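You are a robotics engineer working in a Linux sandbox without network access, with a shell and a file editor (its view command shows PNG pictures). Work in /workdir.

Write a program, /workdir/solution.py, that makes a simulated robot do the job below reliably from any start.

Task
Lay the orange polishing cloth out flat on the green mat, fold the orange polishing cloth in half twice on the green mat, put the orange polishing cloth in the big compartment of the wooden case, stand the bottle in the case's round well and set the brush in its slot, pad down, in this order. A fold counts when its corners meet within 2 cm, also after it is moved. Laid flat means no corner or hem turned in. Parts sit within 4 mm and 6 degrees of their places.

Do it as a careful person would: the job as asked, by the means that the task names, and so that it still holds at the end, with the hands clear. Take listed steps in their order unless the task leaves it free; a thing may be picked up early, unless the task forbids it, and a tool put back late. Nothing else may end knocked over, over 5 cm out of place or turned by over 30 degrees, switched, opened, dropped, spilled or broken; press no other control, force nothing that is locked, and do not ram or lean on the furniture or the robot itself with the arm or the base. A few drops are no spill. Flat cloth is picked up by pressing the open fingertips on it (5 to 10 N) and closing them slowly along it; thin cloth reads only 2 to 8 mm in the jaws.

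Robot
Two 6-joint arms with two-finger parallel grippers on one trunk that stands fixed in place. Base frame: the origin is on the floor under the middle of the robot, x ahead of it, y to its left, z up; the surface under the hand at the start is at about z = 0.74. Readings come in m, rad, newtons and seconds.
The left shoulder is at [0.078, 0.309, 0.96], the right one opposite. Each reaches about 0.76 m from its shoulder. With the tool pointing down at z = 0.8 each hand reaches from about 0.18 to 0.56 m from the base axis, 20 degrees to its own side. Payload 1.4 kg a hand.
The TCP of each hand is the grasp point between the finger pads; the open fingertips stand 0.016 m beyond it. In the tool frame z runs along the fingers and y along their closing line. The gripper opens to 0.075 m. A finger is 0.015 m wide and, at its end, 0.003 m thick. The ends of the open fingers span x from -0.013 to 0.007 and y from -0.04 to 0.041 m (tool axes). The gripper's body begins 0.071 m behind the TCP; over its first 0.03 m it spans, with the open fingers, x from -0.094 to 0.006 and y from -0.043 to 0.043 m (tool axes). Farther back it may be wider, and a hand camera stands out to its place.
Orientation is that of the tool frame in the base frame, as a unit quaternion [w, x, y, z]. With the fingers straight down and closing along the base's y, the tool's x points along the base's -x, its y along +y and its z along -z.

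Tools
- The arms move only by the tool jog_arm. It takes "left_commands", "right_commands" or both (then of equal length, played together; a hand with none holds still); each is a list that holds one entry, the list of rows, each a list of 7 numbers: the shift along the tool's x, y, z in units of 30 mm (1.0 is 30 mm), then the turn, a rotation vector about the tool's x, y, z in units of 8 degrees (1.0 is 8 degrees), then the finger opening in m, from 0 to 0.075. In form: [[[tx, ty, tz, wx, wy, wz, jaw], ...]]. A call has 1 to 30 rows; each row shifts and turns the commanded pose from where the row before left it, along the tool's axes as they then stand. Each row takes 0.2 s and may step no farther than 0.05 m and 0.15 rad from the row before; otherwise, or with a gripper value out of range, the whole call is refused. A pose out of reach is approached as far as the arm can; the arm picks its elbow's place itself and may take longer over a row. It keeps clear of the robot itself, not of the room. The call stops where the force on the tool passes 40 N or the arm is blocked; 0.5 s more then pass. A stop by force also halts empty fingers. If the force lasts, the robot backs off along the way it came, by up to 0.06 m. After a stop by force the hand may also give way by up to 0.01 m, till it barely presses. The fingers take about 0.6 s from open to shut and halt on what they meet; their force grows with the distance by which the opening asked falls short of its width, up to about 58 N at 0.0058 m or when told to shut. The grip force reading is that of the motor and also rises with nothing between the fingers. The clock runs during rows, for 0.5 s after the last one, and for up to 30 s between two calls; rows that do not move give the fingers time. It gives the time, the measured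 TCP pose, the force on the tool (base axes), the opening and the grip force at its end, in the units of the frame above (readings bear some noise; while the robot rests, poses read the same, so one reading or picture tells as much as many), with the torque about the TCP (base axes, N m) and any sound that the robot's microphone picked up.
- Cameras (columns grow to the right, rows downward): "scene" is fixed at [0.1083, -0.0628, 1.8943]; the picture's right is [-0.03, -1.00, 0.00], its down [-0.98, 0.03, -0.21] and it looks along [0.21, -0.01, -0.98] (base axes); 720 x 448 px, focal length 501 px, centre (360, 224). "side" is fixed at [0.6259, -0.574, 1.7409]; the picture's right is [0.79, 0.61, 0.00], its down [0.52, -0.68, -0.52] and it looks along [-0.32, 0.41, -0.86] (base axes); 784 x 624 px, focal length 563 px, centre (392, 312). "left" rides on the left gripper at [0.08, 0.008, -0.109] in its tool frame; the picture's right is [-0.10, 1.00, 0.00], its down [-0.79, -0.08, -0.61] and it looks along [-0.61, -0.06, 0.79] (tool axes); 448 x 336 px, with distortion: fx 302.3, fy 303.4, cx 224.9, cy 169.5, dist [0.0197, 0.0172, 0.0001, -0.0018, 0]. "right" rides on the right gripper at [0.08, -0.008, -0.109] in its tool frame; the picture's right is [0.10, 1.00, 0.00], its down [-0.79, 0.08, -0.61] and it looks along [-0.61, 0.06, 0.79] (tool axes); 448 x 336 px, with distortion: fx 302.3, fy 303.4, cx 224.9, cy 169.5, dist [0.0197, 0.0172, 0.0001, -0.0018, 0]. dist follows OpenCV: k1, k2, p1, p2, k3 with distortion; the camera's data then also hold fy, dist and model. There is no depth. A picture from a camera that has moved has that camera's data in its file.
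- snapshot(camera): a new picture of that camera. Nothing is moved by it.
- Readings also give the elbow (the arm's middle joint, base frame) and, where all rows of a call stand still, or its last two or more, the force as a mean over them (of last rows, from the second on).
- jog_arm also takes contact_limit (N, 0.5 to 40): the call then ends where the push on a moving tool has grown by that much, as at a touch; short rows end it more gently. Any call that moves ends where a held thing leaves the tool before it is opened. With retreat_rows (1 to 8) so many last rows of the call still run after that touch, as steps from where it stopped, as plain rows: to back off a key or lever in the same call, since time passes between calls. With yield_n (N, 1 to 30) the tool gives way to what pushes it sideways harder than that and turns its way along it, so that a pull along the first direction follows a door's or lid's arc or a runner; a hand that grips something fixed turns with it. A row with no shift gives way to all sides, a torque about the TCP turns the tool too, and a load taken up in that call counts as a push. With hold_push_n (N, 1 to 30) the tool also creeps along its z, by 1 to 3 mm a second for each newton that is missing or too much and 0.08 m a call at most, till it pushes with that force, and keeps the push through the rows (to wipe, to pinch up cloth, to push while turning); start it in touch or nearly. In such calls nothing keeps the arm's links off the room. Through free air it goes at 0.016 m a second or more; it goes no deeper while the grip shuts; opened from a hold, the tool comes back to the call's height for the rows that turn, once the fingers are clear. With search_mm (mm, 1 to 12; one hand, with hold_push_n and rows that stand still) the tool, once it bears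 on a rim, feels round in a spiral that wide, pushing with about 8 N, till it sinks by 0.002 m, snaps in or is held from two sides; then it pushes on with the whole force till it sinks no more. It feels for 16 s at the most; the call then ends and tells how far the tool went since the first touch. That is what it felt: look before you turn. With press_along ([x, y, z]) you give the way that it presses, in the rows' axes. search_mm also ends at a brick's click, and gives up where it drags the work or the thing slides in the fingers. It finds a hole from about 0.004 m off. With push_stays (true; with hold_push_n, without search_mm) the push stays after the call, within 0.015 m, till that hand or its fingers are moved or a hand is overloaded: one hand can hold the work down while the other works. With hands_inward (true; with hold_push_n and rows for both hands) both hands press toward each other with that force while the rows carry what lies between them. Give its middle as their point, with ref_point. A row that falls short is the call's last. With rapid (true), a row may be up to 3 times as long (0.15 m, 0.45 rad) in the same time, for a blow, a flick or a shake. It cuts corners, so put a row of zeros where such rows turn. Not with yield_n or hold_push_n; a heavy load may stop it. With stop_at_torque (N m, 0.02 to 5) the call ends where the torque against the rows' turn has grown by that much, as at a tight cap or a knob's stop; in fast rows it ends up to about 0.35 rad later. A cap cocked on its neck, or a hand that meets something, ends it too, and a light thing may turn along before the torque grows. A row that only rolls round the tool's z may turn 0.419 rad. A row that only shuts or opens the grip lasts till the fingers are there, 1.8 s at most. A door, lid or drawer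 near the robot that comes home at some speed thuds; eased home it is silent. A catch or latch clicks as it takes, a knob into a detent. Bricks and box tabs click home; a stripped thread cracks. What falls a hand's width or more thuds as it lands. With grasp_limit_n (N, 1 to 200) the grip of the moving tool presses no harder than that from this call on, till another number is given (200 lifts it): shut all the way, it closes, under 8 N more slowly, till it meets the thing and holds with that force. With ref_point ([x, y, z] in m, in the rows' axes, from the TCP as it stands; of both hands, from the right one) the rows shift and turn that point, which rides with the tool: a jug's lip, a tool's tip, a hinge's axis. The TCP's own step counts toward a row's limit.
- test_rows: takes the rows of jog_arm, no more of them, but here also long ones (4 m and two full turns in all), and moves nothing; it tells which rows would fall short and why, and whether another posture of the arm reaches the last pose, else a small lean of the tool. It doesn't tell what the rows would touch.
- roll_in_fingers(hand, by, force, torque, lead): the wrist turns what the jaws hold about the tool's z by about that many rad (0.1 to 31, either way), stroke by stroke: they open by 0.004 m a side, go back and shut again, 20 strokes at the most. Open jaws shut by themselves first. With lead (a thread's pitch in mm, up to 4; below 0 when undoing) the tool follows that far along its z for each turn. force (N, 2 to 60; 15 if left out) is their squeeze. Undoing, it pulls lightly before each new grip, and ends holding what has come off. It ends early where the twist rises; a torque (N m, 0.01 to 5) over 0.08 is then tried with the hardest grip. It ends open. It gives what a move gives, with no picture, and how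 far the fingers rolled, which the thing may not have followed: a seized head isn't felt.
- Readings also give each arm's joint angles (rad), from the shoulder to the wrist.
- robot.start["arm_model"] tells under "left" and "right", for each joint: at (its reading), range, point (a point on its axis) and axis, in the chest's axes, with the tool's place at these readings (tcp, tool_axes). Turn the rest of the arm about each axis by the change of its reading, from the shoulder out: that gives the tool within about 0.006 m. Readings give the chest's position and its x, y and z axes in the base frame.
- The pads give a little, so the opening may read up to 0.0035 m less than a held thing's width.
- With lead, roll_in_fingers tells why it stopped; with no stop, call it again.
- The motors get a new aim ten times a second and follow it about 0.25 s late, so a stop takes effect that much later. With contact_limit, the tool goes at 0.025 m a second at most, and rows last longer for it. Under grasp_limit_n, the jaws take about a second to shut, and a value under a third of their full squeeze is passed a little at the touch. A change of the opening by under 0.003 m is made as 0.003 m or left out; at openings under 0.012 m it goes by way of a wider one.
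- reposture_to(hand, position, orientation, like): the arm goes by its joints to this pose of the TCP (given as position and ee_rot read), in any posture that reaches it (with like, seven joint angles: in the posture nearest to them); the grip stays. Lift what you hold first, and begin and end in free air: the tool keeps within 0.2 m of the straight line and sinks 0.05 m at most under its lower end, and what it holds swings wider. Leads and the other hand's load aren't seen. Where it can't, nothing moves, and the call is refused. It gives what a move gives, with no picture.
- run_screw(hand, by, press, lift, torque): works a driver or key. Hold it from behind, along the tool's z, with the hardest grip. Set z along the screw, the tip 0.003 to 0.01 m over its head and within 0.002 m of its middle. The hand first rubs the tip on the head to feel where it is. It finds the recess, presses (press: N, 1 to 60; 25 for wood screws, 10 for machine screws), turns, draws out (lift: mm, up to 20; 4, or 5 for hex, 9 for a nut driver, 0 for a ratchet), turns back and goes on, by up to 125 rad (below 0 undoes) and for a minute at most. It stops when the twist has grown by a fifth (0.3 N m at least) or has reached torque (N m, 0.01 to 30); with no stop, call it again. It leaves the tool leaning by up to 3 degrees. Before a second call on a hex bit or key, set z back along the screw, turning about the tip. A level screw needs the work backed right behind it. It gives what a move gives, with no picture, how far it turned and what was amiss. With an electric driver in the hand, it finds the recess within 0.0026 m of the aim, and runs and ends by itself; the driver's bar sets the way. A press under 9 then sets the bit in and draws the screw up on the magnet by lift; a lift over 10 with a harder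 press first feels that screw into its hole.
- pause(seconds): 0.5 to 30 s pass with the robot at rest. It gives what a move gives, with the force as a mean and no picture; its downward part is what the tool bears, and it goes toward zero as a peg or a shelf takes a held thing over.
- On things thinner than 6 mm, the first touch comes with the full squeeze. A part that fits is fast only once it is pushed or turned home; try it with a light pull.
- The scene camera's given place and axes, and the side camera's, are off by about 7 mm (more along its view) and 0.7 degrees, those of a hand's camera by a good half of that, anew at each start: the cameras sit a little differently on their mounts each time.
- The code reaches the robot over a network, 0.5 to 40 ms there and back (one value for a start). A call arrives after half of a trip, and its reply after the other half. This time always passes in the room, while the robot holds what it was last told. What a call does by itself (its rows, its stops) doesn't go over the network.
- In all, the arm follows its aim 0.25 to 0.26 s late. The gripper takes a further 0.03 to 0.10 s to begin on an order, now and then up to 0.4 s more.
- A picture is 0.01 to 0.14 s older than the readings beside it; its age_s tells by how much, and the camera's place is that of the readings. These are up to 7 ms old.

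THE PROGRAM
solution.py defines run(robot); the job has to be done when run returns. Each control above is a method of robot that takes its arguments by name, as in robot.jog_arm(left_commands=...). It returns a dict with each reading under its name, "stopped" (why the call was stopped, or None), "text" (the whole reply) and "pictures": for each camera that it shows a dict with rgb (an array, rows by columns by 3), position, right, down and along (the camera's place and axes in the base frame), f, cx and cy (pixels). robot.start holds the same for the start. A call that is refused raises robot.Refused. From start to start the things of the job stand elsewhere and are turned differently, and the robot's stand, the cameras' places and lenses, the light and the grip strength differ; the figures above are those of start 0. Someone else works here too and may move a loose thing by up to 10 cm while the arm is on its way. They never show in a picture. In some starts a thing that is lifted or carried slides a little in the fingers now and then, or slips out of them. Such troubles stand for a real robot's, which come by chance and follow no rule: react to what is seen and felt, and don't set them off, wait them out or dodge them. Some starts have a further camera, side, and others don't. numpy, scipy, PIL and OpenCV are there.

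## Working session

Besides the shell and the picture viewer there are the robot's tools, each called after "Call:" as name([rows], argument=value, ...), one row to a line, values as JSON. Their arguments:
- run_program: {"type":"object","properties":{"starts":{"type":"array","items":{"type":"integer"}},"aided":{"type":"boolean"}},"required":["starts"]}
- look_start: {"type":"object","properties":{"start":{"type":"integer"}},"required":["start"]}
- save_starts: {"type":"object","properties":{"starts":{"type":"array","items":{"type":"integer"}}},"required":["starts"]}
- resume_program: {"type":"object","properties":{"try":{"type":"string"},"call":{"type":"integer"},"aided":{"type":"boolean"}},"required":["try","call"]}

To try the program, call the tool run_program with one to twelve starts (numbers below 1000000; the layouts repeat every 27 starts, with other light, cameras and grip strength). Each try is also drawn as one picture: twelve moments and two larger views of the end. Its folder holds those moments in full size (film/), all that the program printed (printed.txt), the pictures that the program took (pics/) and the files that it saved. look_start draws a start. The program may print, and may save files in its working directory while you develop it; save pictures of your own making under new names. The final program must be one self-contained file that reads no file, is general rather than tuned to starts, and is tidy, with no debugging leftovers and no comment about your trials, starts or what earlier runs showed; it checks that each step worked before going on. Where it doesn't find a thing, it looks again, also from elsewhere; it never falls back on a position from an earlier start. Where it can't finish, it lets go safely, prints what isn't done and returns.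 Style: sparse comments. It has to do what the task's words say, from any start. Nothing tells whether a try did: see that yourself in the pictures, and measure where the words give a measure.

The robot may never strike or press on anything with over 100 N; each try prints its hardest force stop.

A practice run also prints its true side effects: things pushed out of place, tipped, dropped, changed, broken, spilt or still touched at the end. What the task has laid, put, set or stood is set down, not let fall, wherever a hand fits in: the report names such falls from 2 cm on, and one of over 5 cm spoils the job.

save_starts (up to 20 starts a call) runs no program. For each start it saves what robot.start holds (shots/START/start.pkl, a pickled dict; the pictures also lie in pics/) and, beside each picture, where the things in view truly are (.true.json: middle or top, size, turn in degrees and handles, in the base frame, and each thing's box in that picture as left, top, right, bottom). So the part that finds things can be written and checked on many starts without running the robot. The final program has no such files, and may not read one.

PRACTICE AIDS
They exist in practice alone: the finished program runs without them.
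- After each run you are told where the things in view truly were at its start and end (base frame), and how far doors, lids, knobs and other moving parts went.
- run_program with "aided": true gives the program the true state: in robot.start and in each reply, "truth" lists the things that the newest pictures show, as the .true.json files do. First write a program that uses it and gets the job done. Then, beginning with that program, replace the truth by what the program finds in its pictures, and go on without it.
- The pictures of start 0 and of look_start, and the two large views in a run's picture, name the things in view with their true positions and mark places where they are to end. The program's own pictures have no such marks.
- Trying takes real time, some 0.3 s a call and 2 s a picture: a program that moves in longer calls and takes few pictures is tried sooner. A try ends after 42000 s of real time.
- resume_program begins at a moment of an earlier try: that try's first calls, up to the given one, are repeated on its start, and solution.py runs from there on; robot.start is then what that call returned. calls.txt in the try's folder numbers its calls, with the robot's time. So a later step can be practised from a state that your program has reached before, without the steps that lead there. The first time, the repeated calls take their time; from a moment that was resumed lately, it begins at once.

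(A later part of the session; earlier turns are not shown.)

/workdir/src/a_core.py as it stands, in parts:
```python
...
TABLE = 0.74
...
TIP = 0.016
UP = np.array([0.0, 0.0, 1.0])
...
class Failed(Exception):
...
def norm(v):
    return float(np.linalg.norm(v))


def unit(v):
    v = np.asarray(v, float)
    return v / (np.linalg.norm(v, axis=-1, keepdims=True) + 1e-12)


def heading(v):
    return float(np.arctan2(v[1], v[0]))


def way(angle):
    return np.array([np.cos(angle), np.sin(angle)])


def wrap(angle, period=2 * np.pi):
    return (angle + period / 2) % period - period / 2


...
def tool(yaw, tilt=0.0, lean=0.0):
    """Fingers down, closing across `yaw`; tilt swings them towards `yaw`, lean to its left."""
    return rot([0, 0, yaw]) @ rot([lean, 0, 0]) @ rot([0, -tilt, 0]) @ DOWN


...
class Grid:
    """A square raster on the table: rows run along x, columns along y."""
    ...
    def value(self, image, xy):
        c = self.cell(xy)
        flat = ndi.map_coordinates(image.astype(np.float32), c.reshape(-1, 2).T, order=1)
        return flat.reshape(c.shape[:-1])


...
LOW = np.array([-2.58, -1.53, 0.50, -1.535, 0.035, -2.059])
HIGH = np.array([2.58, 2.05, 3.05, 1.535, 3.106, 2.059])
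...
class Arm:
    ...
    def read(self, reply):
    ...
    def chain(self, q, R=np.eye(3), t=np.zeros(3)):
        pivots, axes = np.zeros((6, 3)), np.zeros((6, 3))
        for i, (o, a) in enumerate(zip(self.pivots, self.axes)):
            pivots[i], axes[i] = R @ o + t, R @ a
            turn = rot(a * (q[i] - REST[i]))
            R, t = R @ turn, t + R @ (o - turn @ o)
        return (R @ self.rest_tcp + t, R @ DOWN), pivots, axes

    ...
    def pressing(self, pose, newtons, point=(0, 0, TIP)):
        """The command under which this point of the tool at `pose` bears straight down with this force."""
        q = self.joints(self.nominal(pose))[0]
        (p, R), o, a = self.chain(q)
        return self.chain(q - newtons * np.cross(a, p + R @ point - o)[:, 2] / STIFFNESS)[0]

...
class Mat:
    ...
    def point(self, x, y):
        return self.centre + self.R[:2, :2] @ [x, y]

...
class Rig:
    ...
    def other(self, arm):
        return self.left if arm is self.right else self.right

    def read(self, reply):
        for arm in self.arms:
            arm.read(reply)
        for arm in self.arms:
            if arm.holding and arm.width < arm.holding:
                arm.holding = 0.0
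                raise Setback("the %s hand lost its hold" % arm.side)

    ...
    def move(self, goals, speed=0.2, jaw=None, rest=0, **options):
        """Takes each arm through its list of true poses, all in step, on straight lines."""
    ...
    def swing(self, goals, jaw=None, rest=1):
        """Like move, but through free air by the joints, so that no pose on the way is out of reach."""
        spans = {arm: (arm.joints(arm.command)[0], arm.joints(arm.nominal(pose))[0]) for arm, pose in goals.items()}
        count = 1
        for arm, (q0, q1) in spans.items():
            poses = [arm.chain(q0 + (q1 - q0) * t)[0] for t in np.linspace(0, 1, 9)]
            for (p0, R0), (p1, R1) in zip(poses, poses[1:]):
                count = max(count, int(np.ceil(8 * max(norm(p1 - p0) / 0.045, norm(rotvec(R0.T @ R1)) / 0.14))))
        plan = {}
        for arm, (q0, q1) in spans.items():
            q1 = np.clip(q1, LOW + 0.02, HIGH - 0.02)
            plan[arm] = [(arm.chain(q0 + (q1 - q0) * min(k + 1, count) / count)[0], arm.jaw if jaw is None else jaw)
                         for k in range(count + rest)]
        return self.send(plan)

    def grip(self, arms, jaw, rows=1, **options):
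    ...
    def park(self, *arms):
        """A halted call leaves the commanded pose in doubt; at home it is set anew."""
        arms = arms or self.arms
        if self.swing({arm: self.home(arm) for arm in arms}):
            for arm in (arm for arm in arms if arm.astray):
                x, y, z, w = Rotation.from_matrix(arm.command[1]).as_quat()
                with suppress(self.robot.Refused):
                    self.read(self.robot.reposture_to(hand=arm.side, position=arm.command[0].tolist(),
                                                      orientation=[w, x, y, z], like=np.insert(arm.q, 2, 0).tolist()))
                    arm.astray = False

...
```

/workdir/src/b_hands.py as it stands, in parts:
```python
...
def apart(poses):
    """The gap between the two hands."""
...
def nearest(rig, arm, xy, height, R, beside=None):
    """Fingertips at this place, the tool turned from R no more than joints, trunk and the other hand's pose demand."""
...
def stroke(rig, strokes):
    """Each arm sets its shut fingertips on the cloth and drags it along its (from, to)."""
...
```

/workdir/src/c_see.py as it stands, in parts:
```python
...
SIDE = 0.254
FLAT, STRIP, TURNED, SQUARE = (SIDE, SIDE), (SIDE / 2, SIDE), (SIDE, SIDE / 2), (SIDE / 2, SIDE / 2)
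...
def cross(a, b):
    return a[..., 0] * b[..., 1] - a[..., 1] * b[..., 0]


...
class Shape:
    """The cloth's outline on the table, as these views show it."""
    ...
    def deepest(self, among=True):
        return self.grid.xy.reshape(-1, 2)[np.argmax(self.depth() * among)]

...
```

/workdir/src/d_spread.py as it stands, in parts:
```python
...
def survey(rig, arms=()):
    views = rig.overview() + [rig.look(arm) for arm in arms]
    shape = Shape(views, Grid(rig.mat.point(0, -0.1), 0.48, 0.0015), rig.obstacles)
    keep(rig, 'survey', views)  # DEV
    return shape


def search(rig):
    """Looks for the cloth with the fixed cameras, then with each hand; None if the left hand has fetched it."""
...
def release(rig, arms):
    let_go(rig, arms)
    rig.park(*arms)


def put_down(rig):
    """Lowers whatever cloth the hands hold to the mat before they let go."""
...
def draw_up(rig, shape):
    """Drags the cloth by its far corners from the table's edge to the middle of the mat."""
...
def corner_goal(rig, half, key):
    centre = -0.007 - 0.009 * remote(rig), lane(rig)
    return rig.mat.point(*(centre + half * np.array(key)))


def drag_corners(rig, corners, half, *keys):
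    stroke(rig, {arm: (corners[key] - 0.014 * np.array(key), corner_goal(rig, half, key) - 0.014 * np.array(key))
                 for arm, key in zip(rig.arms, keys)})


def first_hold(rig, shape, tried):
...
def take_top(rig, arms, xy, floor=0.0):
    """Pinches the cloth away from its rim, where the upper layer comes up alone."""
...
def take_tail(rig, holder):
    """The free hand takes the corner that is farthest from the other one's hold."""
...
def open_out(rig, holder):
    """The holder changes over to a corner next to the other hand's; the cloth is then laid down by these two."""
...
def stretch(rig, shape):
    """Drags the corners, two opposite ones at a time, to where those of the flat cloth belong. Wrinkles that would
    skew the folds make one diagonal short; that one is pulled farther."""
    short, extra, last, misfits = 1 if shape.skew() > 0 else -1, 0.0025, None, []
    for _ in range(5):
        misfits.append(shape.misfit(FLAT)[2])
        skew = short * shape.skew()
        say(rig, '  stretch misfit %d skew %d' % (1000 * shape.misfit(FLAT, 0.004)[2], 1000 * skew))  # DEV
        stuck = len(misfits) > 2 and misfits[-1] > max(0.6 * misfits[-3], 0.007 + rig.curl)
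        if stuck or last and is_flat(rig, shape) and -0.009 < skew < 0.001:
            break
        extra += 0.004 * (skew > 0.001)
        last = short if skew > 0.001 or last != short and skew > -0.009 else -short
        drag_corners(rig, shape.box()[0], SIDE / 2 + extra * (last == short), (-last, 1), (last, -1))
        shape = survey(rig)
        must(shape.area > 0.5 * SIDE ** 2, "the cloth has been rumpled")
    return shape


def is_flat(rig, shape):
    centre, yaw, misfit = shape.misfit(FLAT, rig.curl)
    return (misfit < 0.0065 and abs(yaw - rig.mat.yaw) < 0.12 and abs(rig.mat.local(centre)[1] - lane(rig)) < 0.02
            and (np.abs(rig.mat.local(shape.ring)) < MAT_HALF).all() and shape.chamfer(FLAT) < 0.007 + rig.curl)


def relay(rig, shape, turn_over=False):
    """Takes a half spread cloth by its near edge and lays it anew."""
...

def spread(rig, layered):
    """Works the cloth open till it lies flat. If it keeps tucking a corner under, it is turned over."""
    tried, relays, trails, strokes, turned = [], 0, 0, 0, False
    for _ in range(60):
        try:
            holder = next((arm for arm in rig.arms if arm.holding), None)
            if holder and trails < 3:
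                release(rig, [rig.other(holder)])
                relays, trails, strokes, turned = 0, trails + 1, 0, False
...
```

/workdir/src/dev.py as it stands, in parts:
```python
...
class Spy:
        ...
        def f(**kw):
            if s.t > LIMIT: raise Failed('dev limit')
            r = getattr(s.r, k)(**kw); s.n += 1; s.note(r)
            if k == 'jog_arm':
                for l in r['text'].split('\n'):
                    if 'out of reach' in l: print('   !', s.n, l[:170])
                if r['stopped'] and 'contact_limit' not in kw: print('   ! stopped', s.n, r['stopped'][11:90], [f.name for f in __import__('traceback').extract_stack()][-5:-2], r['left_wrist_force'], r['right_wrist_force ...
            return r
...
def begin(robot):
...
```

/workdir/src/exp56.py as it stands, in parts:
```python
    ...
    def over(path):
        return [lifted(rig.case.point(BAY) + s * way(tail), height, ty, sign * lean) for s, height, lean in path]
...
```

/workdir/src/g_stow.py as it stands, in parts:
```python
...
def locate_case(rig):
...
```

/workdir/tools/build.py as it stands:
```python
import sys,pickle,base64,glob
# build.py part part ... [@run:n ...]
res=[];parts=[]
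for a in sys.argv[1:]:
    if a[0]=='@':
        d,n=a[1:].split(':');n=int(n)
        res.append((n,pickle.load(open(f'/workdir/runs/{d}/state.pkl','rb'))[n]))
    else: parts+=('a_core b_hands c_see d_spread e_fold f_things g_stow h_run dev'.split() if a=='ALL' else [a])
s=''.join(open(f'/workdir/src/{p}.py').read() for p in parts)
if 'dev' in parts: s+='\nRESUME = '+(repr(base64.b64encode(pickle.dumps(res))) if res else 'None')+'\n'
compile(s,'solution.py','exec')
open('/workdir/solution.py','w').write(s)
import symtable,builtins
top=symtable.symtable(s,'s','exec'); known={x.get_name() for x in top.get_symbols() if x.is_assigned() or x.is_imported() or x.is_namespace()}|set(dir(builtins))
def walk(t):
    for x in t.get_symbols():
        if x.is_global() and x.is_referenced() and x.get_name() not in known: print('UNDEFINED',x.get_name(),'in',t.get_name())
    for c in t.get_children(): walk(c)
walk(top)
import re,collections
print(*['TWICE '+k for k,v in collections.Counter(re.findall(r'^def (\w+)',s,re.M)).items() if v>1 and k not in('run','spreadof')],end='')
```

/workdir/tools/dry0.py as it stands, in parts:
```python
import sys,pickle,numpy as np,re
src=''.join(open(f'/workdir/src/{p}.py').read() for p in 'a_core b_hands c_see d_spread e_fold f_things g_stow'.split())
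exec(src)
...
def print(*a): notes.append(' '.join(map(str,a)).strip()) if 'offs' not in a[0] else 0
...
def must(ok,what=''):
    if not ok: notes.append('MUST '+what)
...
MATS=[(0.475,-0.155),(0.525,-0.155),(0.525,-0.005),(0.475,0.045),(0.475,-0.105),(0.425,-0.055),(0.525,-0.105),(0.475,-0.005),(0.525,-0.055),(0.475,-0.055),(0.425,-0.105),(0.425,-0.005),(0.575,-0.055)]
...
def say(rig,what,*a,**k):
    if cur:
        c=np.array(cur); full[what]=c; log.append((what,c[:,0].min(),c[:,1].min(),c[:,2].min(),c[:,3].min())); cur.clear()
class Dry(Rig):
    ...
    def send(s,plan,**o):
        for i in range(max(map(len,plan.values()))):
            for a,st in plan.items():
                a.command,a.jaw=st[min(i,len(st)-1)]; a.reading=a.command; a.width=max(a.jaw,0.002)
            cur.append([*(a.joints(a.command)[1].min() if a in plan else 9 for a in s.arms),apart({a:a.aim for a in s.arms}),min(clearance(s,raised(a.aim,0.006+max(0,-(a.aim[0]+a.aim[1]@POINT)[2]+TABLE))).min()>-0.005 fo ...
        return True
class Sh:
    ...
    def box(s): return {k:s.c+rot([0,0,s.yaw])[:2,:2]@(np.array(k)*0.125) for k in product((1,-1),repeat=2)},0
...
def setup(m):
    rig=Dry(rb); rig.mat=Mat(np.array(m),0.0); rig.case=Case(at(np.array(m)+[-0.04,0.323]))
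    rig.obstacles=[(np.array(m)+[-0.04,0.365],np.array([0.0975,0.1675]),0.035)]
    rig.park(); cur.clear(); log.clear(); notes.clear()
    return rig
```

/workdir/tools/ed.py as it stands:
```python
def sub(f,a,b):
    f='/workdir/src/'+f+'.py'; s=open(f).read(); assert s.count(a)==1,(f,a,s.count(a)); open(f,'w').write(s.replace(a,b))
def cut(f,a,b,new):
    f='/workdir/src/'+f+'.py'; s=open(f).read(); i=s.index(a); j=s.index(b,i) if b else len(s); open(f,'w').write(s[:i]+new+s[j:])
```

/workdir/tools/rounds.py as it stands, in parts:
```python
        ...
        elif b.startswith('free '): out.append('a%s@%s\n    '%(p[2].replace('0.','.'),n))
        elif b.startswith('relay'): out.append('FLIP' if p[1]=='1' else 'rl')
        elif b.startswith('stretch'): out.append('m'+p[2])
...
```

```bash
cd /workdir && cat src/e_fold.py
```

```text
# ---------------------------------------------------------------- folding and packing the cloth

FOUR_LAYERS = 0.0016
BRINK = (-0.04, 0.07), (-0.015, 0.04), (0.03, 0.028)
Grip = namedtuple("Grip", "outs tilts gap push")
SINGLE = Grip((0.076, 0.076), (0.47, 0.47), GAP, 6)
DOUBLE = Grip((0.05, 0.046), (0.47, 0.65), 0.064, 10)


def unmoved(view, shape):
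    """Whether a hand's camera still finds the cloth where the survey did."""
    cloth, bare = (view.sample(mask, shape.grid.points(height)) > 0.5
                   for mask, height in zip(cloth_pixels(view), (0.01, 0.002)))
    depth = shape.depth()
    steep = np.linalg.norm(shape.grid.xy - view.pos[:2], axis=-1) < 1.6 * (view.pos[2] - TABLE)
    wrong = steep & bare & (depth > 0.012) | largest(steep & cloth) & (depth < -0.015) & (depth > -0.035)
    if wrong.sum() * shape.grid.step ** 2 > 1e-4: print('   unmoved', int(wrong.sum() * shape.grid.step ** 2 * 1e6)); _moved.append((view.__dict__, shape.mask, shape.grid.origin)); pickle.dump(_moved, open('moved.pkl', 'wb'))  # DEV
    return wrong.sum() * shape.grid.step ** 2 < 0.001


def halved(rig, places):
    """Raises the ridge a little and tells whether the cloth then reaches equally far on both sides of each hand."""
    rig.move({arm: tipped(xy, 0.03, R) for arm, (xy, R) in places.items()}, speed=0.08, rest=1)
    spans = []
    for arm in places:
        view, grip, yaw = rig.look(arm), tip(arm)[:2], facing(arm.pose[1])
        for side in (1, -1):
            points = np.array([[at(grip + t * way(yaw) + s * way(yaw + side * np.pi / 2), 0.002)
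                                for s in np.arange(0.06, 0.135, 0.001)] for t in np.arange(0, 0.025, 0.003)])
            spans.append(0.06 + 0.001 * np.median(view.sample(cloth_pixels(view)[0], points).sum(1)))
        keep(rig, 'tent', [view]); c = (own(rig)[:, :2] - grip) @ rot([0, 0, yaw])[:2, :2]; c = c[c[:, 0] < 0.1]; c = c[np.argsort(-c[:, 1])]; print('  [%d] tent' % rig.robot.n, arm.side[0], mm(spans[-2:]), 'true', mm(c[:, 1]), mm(c[:, 0]), 'w', mm(arm.width * 10))  # DEV
    return np.ptp(spans) < 0.012


def take_middle(rig, shape, grip):
    """Both hands pinch the cloth's middle line, each on its own side."""
    corners = shape.box()[0]
    hems = {side: (corners[1, side] + corners[-1, side]) / 2 for side in (1, -1)}
    centre, across = (hems[1] + hems[-1]) / 2, unit(hems[1] - hems[-1])
    if grip is DOUBLE:
        across = way(shape.misfit(TURNED)[1] + np.pi / 2)
        centre = np.mean([rim(shape, centre, way(heading(across) + side * np.pi / 2)) for side in (1, -1)], 0)
    centre = (rim(shape, centre, across) + rim(shape, centre, -across)) / 2
    places = {arm: (centre + arm.sign * out * across, tool(heading(-arm.sign * across), tilt))
              for arm, out, tilt in zip(rig.arms, grip.outs, grip.tilts)}
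    if min(arm.margin(tipped(xy, 0, R)) for arm, (xy, R) in places.items()) < 0.04:
        if grip is DOUBLE:
            turn(rig, shape, TURNED, (rig.mat.local(centre)[0] - 0.01, lane(rig) + 0.02), 0.05)
        else:
            near = {arm: corners[-1, arm.sign] + 0.014 * np.array([1, -arm.sign]) for arm in rig.arms}
            stroke(rig, {arm: (xy, xy + [-0.022, 0.004]) for arm, xy in near.items()})
        raise Setback("the cloth was out of reach")
    above = {arm: tipped(centre + arm.sign * 0.116 * across, 0.06, R) for arm, (xy, R) in places.items()}
    must(rig.swing(above, jaw=grip.gap))
    must(all(unmoved(rig.look(arm), shape) for arm in places), "the cloth has been moved")
    c0 = own(rig)[rig.order]  # DEV
    good = pinch(rig, places, grip.gap, grip.push, ease=0.019)
    if grip is DOUBLE: print('  [%d] shut2 g%d e19 tilt 0' % (rig.robot.n, grip.gap * 1000), *[str(mm(x)).replace(' ', '') for x in ((c0[:, :2] - centre) @ way(heading(across) + np.pi / 2), (shot(rig, rig.right, 'f') or own(rig)[rig.order] - c0)[:, :2] @ way(heading(across) + np.pi / 2), (own(rig)[rig.order] - c0)[:, :2] @ across)], 'w', mm(rig.left.width * 10) * 100 + mm(rig.right.width * 10))  # DEV
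    if not (good and (halved(rig, places) if grip is SINGLE else 0.0021 < rig.right.width < 0.006)):
        iron(rig, places, grip.gap + 0.004, 0.4 * grip.push)
        raise Setback("the pinch missed the middle")
    say(rig, 'pinched')  # DEV


def fold(rig, shape, grip, crease):
    """Both hands lift the cloth by its middle line and draw it over the table's edge, one half on the other."""
    mat = rig.mat
    take_middle(rig, shape, grip)
    span, (x, y) = between(rig) + 0.006, mat.local((tip(rig.left) + tip(rig.right)) / 2)

    def pose(arm, xy, height):
        R = tool(mat.yaw - arm.sign * np.pi / 2, grip.tilts[arm is rig.right])
        return tipped(xy, height, R) if arm.margin(tipped(xy, height, R)) > 0.06 else nearest(rig, arm, xy, height, R)

    def go(path, y=lane(rig), span=span, **options):
        goals = {arm: [pose(arm, mat.point(x, y + arm.sign * span / 2), height) for x, height in path] for arm in rig.arms}
        must(rig.move(goals, **options) or not rig.left.holding)

    go([(x - 0.01, 0.06), (x - 0.06, 0.14)], y, speed=0.1)
    go([(rig.edge - 0.045, 0.14)], rest=2)
    rel(rig, 'hang' + '12'[grip is DOUBLE], mat.yaw)  # DEV
    go([*[(rig.edge + s, height) for s, height in BRINK], (crease - 0.015, 0.02), (crease, 0.008)], speed=0.12, rest=1)
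    rig.left.holding = rig.right.holding = 0.0
    go([(crease + 0.012, 0.008)], speed=0.06, jaw=0.02, rest=2)
    go([(crease + 0.022 + grip.gap / 2, 0.01), (crease + 0.032 + grip.gap / 2, 0.05)], speed=0.06, jaw=OPEN)
    rel(rig, 'free' + '12'[grip is DOUBLE], mat.yaw)  # DEV
    go([(crease, 0.08)], span=0.23)


def fold_once(rig, shape):
    ordered(rig)  # DEV
    fold(rig, shape, SINGLE, np.clip(rig.mat.local([0.48, 0])[0], -0.005, 0.05) - 0.015)


def fold_twice(rig, shape):
    fold(rig, shape, DOUBLE, -0.03 - 0.015 * remote(rig))


def turn(rig, shape, size, place, angle=np.pi / 2):
    """The right hand's open fingertips bear on the folded cloth, turn it and slide it to this place on the mat."""
    def pose(share, height):
        *xy, yaw = first + share * (last - first)
        return tipped(xy, height, tool(yaw - 0.35, 0.45))

    arm, first = rig.right, np.hstack(shape.misfit(size)[:2])
    last = np.r_[rig.mat.point(*place), rig.mat.yaw + angle]
    must(rig.swing({arm: pose(0, 0.07)}, jaw=OPEN) and unmoved(rig.look(arm), shape), "the cloth has been moved")
    must(rig.move({arm: [pose(0, height) for height in (0.03, 0.006)]}, speed=0.12))
    rig.send({arm: [(arm.pressing(pose(share, 0), 4), OPEN) for share in np.r_[0, 0, np.linspace(0, 1.07, 19), 1.07, 1]]})
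    rig.move({arm: [pose(1, height) for height in (0.01, 0.04)]}, speed=0.12)
    rel(rig, 'turned', rig.mat.yaw)  # DEV


def turn_strip(rig, shape):
    turn(rig, shape, STRIP, (-0.015 - 0.02 * remote(rig), lane(rig)), np.pi / 2 + 0.1)


def turn_square(rig, shape):
    turn(rig, shape, SQUARE, (-0.045, lane(rig)))


def rim(shape, centre, outward):
    """The middle of the outline's side that faces this way."""
    d = shape.ring - centre
    far = (d @ outward)[(np.abs(cross(d, outward)) < 0.03) & (d @ outward > 0.03)]
    must(len(far), "the cloth has been moved")
    return centre + np.median(far) * outward


def wedge(rig, shape, centre, yaw, stack):
    """One finger of the left hand bears on the folded cloth while the other wedges under its crease, which runs along
    `yaw` to the left of the centre. Unlike a pinch, this takes all layers."""
    arm, gap, outward = rig.left, 0.036, way(yaw + np.pi / 2)
    inner = centre + 0.035 * outward

    def closing(width, tilt, rise=0.0):
        lean = np.arcsin(min(stack / (width + 0.003), 0.55))
        R, toe = tool(yaw, tilt, -lean), np.array([min(0.005, 0.04 * tilt - 0.003), -width / 2, TIP])
        return (at(inner, min(stack, np.sin(lean) * (width + 0.003)) + rise) - R @ toe, R), toe

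    def bearing(width, push):
        pose, toe = closing(width, tilt)
        return arm.pressing(pose, push, toe)

    tilt = max(np.arange(0, 0.65, 0.05), key=lambda t: min(0.12, *(arm.margin(closing(w, t)[0]) for w in (gap, 0.006))))
    must(arm.margin(closing(gap, tilt)[0]) > 0.03, "the cloth is out of reach")
    must(hover(rig, {arm: (inner, tool(yaw, tilt))}, gap))
    view = rig.look(arm)
    must(unmoved(view, shape), "the cloth has been moved")
    inner = rim(Shape([view], Grid(inner, 0.06, 0.0005), height=stack), centre, outward) - (gap - 0.008) * outward
    must(rig.move({arm: [closing(gap, tilt, rise)[0] for rise in (0.04, 0.006)]}, speed=0.1))
    rig.send({arm: [(bearing(gap, push), gap) for push in (0, 2.5, 5, 5)]
              + [(bearing(width, 5), width) for width in np.arange(gap - 0.004, 0.011, -0.004)]
              + [(bearing(0.006, 5), 0)] * 2})
    rel(rig, 'wedged %.2f w%d' % (tilt, arm.width * 1e4), yaw + np.pi / 2, arm)  # DEV
    if not (clasps(arm) and arm.width > FOUR_LAYERS):
        arm.holding = 0.0
        rig.send({arm: [(bearing(width, 2.5), width) for width in np.linspace(0.006, gap, 5)]})
        rig.move({arm: closing(gap, tilt, 0.03)[0]}, speed=0.1)
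        raise Setback("the left hand did not get under all layers")
    return inner, tilt


def tow(rig, arm, tilt, path, speed=0.1):
    """Draws the cloth by the crease in the jaws through (x, y, height, lean); the hand turns as the cloth trails."""
    last, course, poses = np.r_[tip(arm), path[0][3]], facing(arm.aim[1]) + arm.sign * np.pi / 2, []
    for stop in path:
        for *xy, height, lean in np.linspace(last, stop, int(norm(stop[:3] - last[:3]) / 0.018) + 2)[1:]:
            course = heading(xy - last[:2] + 0.08 * way(course))
            poses.append(nearest(rig, arm, xy, height, tool(course - arm.sign * np.pi / 2, tilt, -arm.sign * lean)))
            last = np.r_[xy, height, lean]
    must(rig.move({arm: poses}, speed=speed))


def pack(rig, shape):
    """The left hand tows the cloth over the case's rim into the bay; hanging free, its layers would fan out."""
    arm, case = rig.left, rig.case
    centre, yaw, _ = shape.misfit(SQUARE)
    crease, tilt = wedge(rig, shape, centre, yaw, 0.006)

    path = (-0.185, 0.048, 0.6), (-0.05, 0.048, 0.6), (0.0, 0.034, 0.5), (0.054, 0.024, 0.25)
    tow(rig, arm, tilt, [np.r_[crease + 0.02 * way(yaw + np.pi / 2), 0.03, 0.6],
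                         *(np.r_[case.point(BAY + [0, s]), height, lean] for s, height, lean in path)])
    yaw = heading(case.R[:, 1]) - np.pi / 2
    rel(rig, 'bay', yaw + np.pi / 2, arm)  # DEV
    unclasp(rig, [arm], 0.018)
    rig.move({arm: [nearest(rig, arm, case.point(BAY + [0, s]), height, tool(yaw, tilt, -0.25))
                    for s, height in ((0.062, 0.035), (0.07, 0.06), (0.06, 0.1))]}, speed=0.08)


def on_case(rig):
    """The cloth in or on the case, whose wood is of its hue but darker."""
    rig.left.jaw = OPEN
    view = inspect(rig, rig.left, at(rig.case.point(BAY), FLOOR), 0.24)
    keep(rig, 'bay', [view])  # DEV
    return Shape([view], Grid(rig.case.point((0, 0)), 0.24, 0.001), height=FLOOR + 0.004, dimmest=-0.55)


def is_packed(rig):
    shape = on_case(rig)
    if shape.area > 0.001: print('   bay', spreadof(rig), mm(shape.misfit(SQUARE)[2]), mm(np.ptp(shape.ring, axis=0)), mm(np.abs([rig.case.local(xy) - BAY for xy in shape.ring]).max(0)))  # DEV
    return shape.fits(SQUARE, 0.014) and max(np.abs(rig.case.local(xy) - BAY).max() for xy in shape.ring) < 0.083


def fetch(rig):
    """Takes hold of the cloth if it lies in the case or on top of it."""
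    arm = rig.left
    for _ in range(3):
        rig.park()
        on_table = survey(rig).area
        shape = on_case(rig)
        in_bay = np.abs((shape.grid.xy - rig.case.point(BAY)) @ rig.case.R[:2, :2]).max(-1) < 0.045
        if shape.area > 0.001 and shape.depth()[in_bay].max() > 0.02:
            spot = shape.deepest(in_bay), FLOOR
        elif shape.area > 0.001 and on_table < 0.003 and shape.depth().max() > 0.015:
            spot = shape.deepest(), RIM
        else:
            return False
        if take_top(rig, [arm], *spot):
            return True
        release(rig, [arm])
    return False


def advance(rig, step, shape, size, within):
    """Tries the step as long as the cloth's outline is of this size; returns the outline that comes of it."""
    for _ in range(4):
        must(shape.fits(size, within), "the cloth lies askew")
        done = False
        try:
            step(rig, shape)
            done = True
        except Setback as setback:
            print('  setback', step.__name__, setback)  # DEV
            must(not any(arm.holding for arm in rig.arms), setback)
        release(rig, rig.arms)
        shape = survey(rig)
        say(rig, step.__name__ + ' %s' % (mm([shape.misfit(z)[2] for z in (FLAT, STRIP, TURNED, SQUARE)]) if shape.area > 0.001 else None))  # DEV
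        if done:
            return shape
    raise Setback("the hands did not get hold of the cloth")


def is_square(rig, shape):
    view = inspect(rig, rig.right, at(shape.centre), 0.2)
    rig.park()
    keep(rig, 'sq', [view])  # DEV
    shape = Shape([view], Grid(shape.centre, 0.14, 0.001), rig.obstacles, 0.005)
    if shape.area > 0.001: print('   square', spreadof(rig), mm(shape.misfit(SQUARE)[2]), mm(cv2.minAreaRect(shape.ring.astype(np.float32))[1]))  # DEV
    return shape.fits(SQUARE, 0.016)


def fold_and_pack(rig, shape):
    shape = advance(rig, fold_once, shape, FLAT, 0.012)
    shape = advance(rig, turn_strip, shape, STRIP, 0.014)
    shape = advance(rig, fold_twice, shape, TURNED, 0.016)
    shape = advance(rig, turn_square, shape, SQUARE, 0.03)
    must(shape.area > 0.001 and is_square(rig, shape), "the corners do not meet")
    locate_case(rig)
    advance(rig, pack, shape, SQUARE, 0.03)
    must(is_packed(rig), "the cloth does not lie folded in the case")


def put_cloth_away(rig):
    for attempt in range(12):
        try:
            return fold_and_pack(rig, spread(rig, attempt > 0))
        except Setback as setback:
            print("Spreading the cloth anew:", setback)
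        if not any(arm.holding for arm in rig.arms):
            fetch(rig)
    raise Failed("the cloth would not stay folded")
```

```bash
cd /workdir && cat > /tmp/e.py <<'EOF'
exec(open('tools/ed.py').read())
cut('d_spread','def spread(rig, layered):',None,'''def workable(rig, arm, xy):
    """Where the fingertips may bear on the table."""
    x, y = rig.mat.local(xy).T
    return (x > rig.edge + 0.015) & (np.abs(y + 0.08) < 0.22) & (np.linalg.norm(xy - arm.base, axis=-1) < 0.65)


def wipe(rig, shape, through, course):
    """One hand pins the cloth's rim and draws it back to the middle of the mat. The other wipes away from it,
    which unrolls the flaps that lie on top."""
    arm, pin = rig.arms if np.sin(course) > 0 else rig.arms[::-1]
    along = way(course)
    line = through + np.arange(-0.45, 0.3, 0.001)[:, None] * along
    on = shape.grid.value(shape.depth(), line) > 0.01
    free = {hand: np.nonzero(workable(rig, hand, line))[0] for hand in rig.arms}
    must(all(on[indices].any() for indices in free.values()), "the cloth is out of reach")
    spot = free[pin][on[free[pin]]][0]
    back = int(np.clip(1000 * (line[spot] - rig.mat.point(-0.02, 0)) @ along + 130, 0, spot - free[pin][0]))
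    beyond = int(np.clip(1000 * (0.39 - np.ptp(shape.ring @ along)), 40, 130))
    runs = {pin: (spot, spot - back),
            arm: (max(spot + 25, free[arm][0]), min(np.nonzero(on)[0][-1] + beyond - back, free[arm][-1]))}

    def pair(share, height, aside=0.0):
        poses = {}
        for hand in (arm, pin, arm):
            xy = line[int(np.interp(share, (0, 1), (runs[hand][0], max(runs[hand]) if hand is arm else runs[hand][1])))]
            poses[hand] = nearest(rig, hand, xy + [0, aside * hand.sign], height, tool(0, 0.15, -0.55 * hand.sign),
                                  poses.get(rig.other(hand)))
        return poses

    def go(*stages):
        return rig.move({hand: [stage[hand] for stage in stages] for hand in rig.arms}, speed=0.12)

    must(apart(pair(0, 0)) > 0.015, "there is no room for both hands")
    must(rig.swing(pair(0, 0.08, 0.04), jaw=0) and go(pair(0, 0.035), pair(0, 0.008)))
    shares = np.r_[0, 0, np.linspace(0, 1, 2 + max(map(np.ptp, runs.values())) // 20)]
    stages = [pair(share, 0.001) for share in shares]
    must(rig.send({hand: [(hand.pressing(stage[hand], 7 if hand is pin else 2.5), 0) for stage in stages]
                   for hand in rig.arms}))
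    go(pair(1, 0.015), pair(1, 0.06))


def creases(shape):
    """The straight stretches of the outline that are not hems, as (middle, outward course), the longest first."""
    found = []
    for course in np.radians(np.arange(0, 360, 3)):
        far = shape.ring @ way(course)
        brink = shape.ring[far > far.max() - 0.004]
        side = cross(way(course), brink)
        ends = brink[[side.argmin(), side.argmax()]]
        squared = any(c.cost < 5 and np.linalg.norm(ends - c.xy, axis=1).min() < 0.02 for c in shape.corners)
        hem = 0.243 < np.ptp(far) < 0.275 and (squared or shape.area > 0.88 * SIDE ** 2)
        found.append((np.ptp(side), hem, ends.mean(0), course))
    longest = ndi.maximum_filter1d([f[0] for f in found], 13, mode="wrap")
    found = [f for f, most in zip(found, longest) if f[0] == most > 0.022 and not f[1]]
    return [f[2:] for f in sorted(found, key=lambda f: -f[0])]


def smooth(rig, shape):
    """Wipes across each crease of the outline till none of them opens any farther."""
    vain = []
    for _ in range(12):
        astray = shape.centre - rig.mat.point(-0.02, 0)
        targets = [(shape.centre, heading(astray))] * (norm(astray) > 0.07)
        targets += [t for t in creases(shape) if all(abs(wrap(t[1] - course)) > 0.5 for course in vain)]
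        if not targets:
            break
        try:
            wipe(rig, shape, *targets[0])
        except Setback as s:
            print('   wipe setback', s)  # DEV
            if norm(astray) > 0.07:
                break
        finally:
            release(rig, rig.arms)
        area, shape = shape.area, survey(rig)
        must(shape.area > 0.001, "the cloth is hidden")
        say(rig, 'wiped %d%s %.2f' % (np.degrees(targets[0][1]), 'c' * (norm(astray) > 0.07), shape.area / SIDE ** 2))  # DEV
        gain = (shape.area - area) / SIDE ** 2
        vain = [] if gain > 0.12 else vain + [targets[0][1]] * (gain < 0.025)
    return shape


def spread(rig, layered):
    """Works the cloth open till it lies flat. Flaps that are tucked under come on top as it is turned over."""
    tried, relays, trails = [], 0, 0
    for _ in range(60):
        try:
            holder = next((arm for arm in rig.arms if arm.holding), None)
            if holder and trails < 3:
                release(rig, [rig.other(holder)])
                relays, trails = 0, trails + 1
                layered = not take_tail(rig, holder)
                if not layered:
                    open_out(rig, holder)
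            put_down(rig)
            trails, shape = 0, search(rig)
            if shape is None:
                continue
            local = rig.mat.local(shape.ring)
            if local[:, 0].min() < rig.edge + 0.008 and np.abs(local[:, 1]).max() < 0.25:
                say(rig, 'over1')  # DEV
                shape = draw_up(rig, shape)
                must(shape.area > 0.001, "the cloth is hidden")
            say(rig, 'free area %.2f stray %d' % (shape.area / SIDE ** 2, 1000 * shape.box()[1]))  # DEV
            if shape.area > 0.6 * layered * SIDE ** 2 and norm(shape.centre - rig.mat.centre) < 0.17:
                shape = smooth(rig, shape)
            if shape.area > 0.85 * SIDE ** 2 and shape.box()[1] < 0.02:
                shape = stretch(rig, shape)
            if is_flat(rig, shape):
                return shape
            if shape.misfit(FLAT, 0.02)[2] < 0.009:
                rig.curl = min(rig.curl + 0.0015, 0.012)
            if shape.area > 0.53 * SIDE ** 2 and relays < 4:
                relays += 1 if relay(rig, shape, True) else 2
            elif not (layered and take_top(rig, rig.arms[::-1], shape.deepest())):
                release(rig, rig.arms)
                layered = not first_hold(rig, survey(rig) if layered else shape, tried)
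        except Setback as setback:
            print("Trying again:", setback)
    raise Failed("the cloth would not lie flat")
''')
sub('d_spread','''def drag_corners(rig, corners, half, *keys):
    stroke(rig, {arm: (corners[key] - 0.014 * np.array(key), corner_goal(rig, half, key) - 0.014 * np.array(key))
                 for arm, key in zip(rig.arms, keys)})
''','''def drag_corners(rig, corners, half, *keys):
    yaw = heading(corners[1, 1] - corners[1, -1] + corners[-1, 1] - corners[-1, -1]) - np.pi / 2
    stroke(rig, {arm: (corners[key] - 0.02 * way(yaw + heading(key)), corner_goal(rig, half, key) - 0.02 * unit(key))
                 for arm, key in zip(rig.arms, keys)})
''')
sub('d_spread','''    for _ in range(5):
        misfits.append(shape.misfit(FLAT)[2])
''','''    for _ in range(5):
        _, yaw, misfit = shape.misfit(FLAT)
        misfits.append(misfit)
''')
sub('d_spread','''        drag_corners(rig, shape.box()[0], SIDE / 2 + extra''','''        last = last if abs(yaw - rig.mat.yaw) < 0.25 else -int(np.sign(yaw))
        drag_corners(rig, shape.box()[0], SIDE / 2 + extra''')
sub('a_core','''        plan = {}
        for arm, (q0, q1) in spans.items():
            q1 = np.clip(q1, LOW + 0.02, HIGH - 0.02)
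            plan[arm] = [(arm.chain(q0 + (q1 - q0) * min(k + 1, count) / count)[0], arm.jaw if jaw is None else jaw)
                         for k in range(count + rest)]
        return self.send(plan)
''','''        plan = {arm: [] for arm in spans}
        for (arm, (q0, q1)), k in product(spans.items(), range(count + rest)):
            p, R = arm.chain(q0 + (np.clip(q1, LOW + 0.02, HIGH - 0.02) - q0) * min(k + 1, count) / count)[0]
            lift = max(TABLE + 0.045 - p[2] - TIP * R[2, 2], 0)
            plan[arm].append(((p + lift * UP, R), arm.jaw if jaw is None else jaw))
        return self.send(plan)
''')
sub('a_core','''            for arm in (arm for arm in arms if arm.astray):
''','''            for arm in (arm for arm in arms if arm.astray or norm(arm.reading[0] - arm.command[0]) > 0.015):
''')
EOF
python3 /tmp/e.py
cat > src/exp94.py <<'EOF'
def main(robot):
    global LIMIT
    LIMIT = 520
    rig = begin(robot); locate_case(rig)
    shape = spread(rig, False); say(rig, 'flat')
EOF
python3 - <<'EOF'
s=open('/workdir/tools/rounds.py').read()
s=s.replace("        elif b.startswith('relay')","        elif b.startswith('wiped'): out.append('W%s:%s'%(p[1],p[2].replace('0.','')))\n        elif b.startswith('wipe setb'): out.append('x')\n        elif b.startswith('! stopped'): out.append('STOP'+''.join(re.findall(r'at (\\d+) N',b)))\n        elif b.startswith('EXC'): out.append(b[:90])\n        elif b.startswith('relay')")
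open('/workdir/tools/rounds.py','w').write(s)
EOF
cat > tools/dry10.py <<'EOF'
exec(open('/workdir/tools/dry0.py').read())
import time
class S3:
    def __init__(s,c):
        s.grid=Grid(c,0.4,0.004); s.mask=(np.abs(s.grid.xy-c)<[0.1,0.12]).all(-1); s.centre=np.array(c); s.ring=s.grid.xy[s.mask]
    depth=Shape.depth
for m in [MATS[1],MATS[-1],MATS[-2],MATS[3]]:
    out=[]
    for course in np.radians(np.arange(5,360,45)):
        rig=setup(m); rig.edge=-0.185; t0=time.time(); c=rig.mat.point(-0.02,0)
        wipe(rig,S3(c),c+0.1*way(course),course); say(rig,'w')
        out.append(' '.join('%.2f/%d%s'%(min(a,b),1000*c,'' if d else '!') for w,a,b,c,d in log)+''.join(notes))
    builtins.print(m,out,time.time()-t0)
EOF
python3 tools/dry10.py; python3 tools/build.py $(cat tools/ALL) exp94
```

```text
(0.525, -0.155) ['0.12/29', '0.12/52!', '0.12/98', '0.12/100', '0.11/29', '0.11/29!', '0.12/29', '0.12/29'] 0.5268001556396484
(0.575, -0.055) ['0.12/29', '0.12/29', '0.12/55', '0.12/73', '0.11/29', '0.12/39', '0.12/29', '0.12/29'] 0.5653910636901855
(0.425, -0.005) ['0.12/29!', '0.37/29', '0.36/29', '0.34/29', '0.16/29', '0.29/29', '0.36/29', '0.17/29'] 0.4605066776275635
(0.475, 0.045) ['0.12/29', '0.12/29', '0.36/29', '0.12/29', '0.11/29', '0.12/29', '0.29/29', '0.12/29'] 0.5217688083648682
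```

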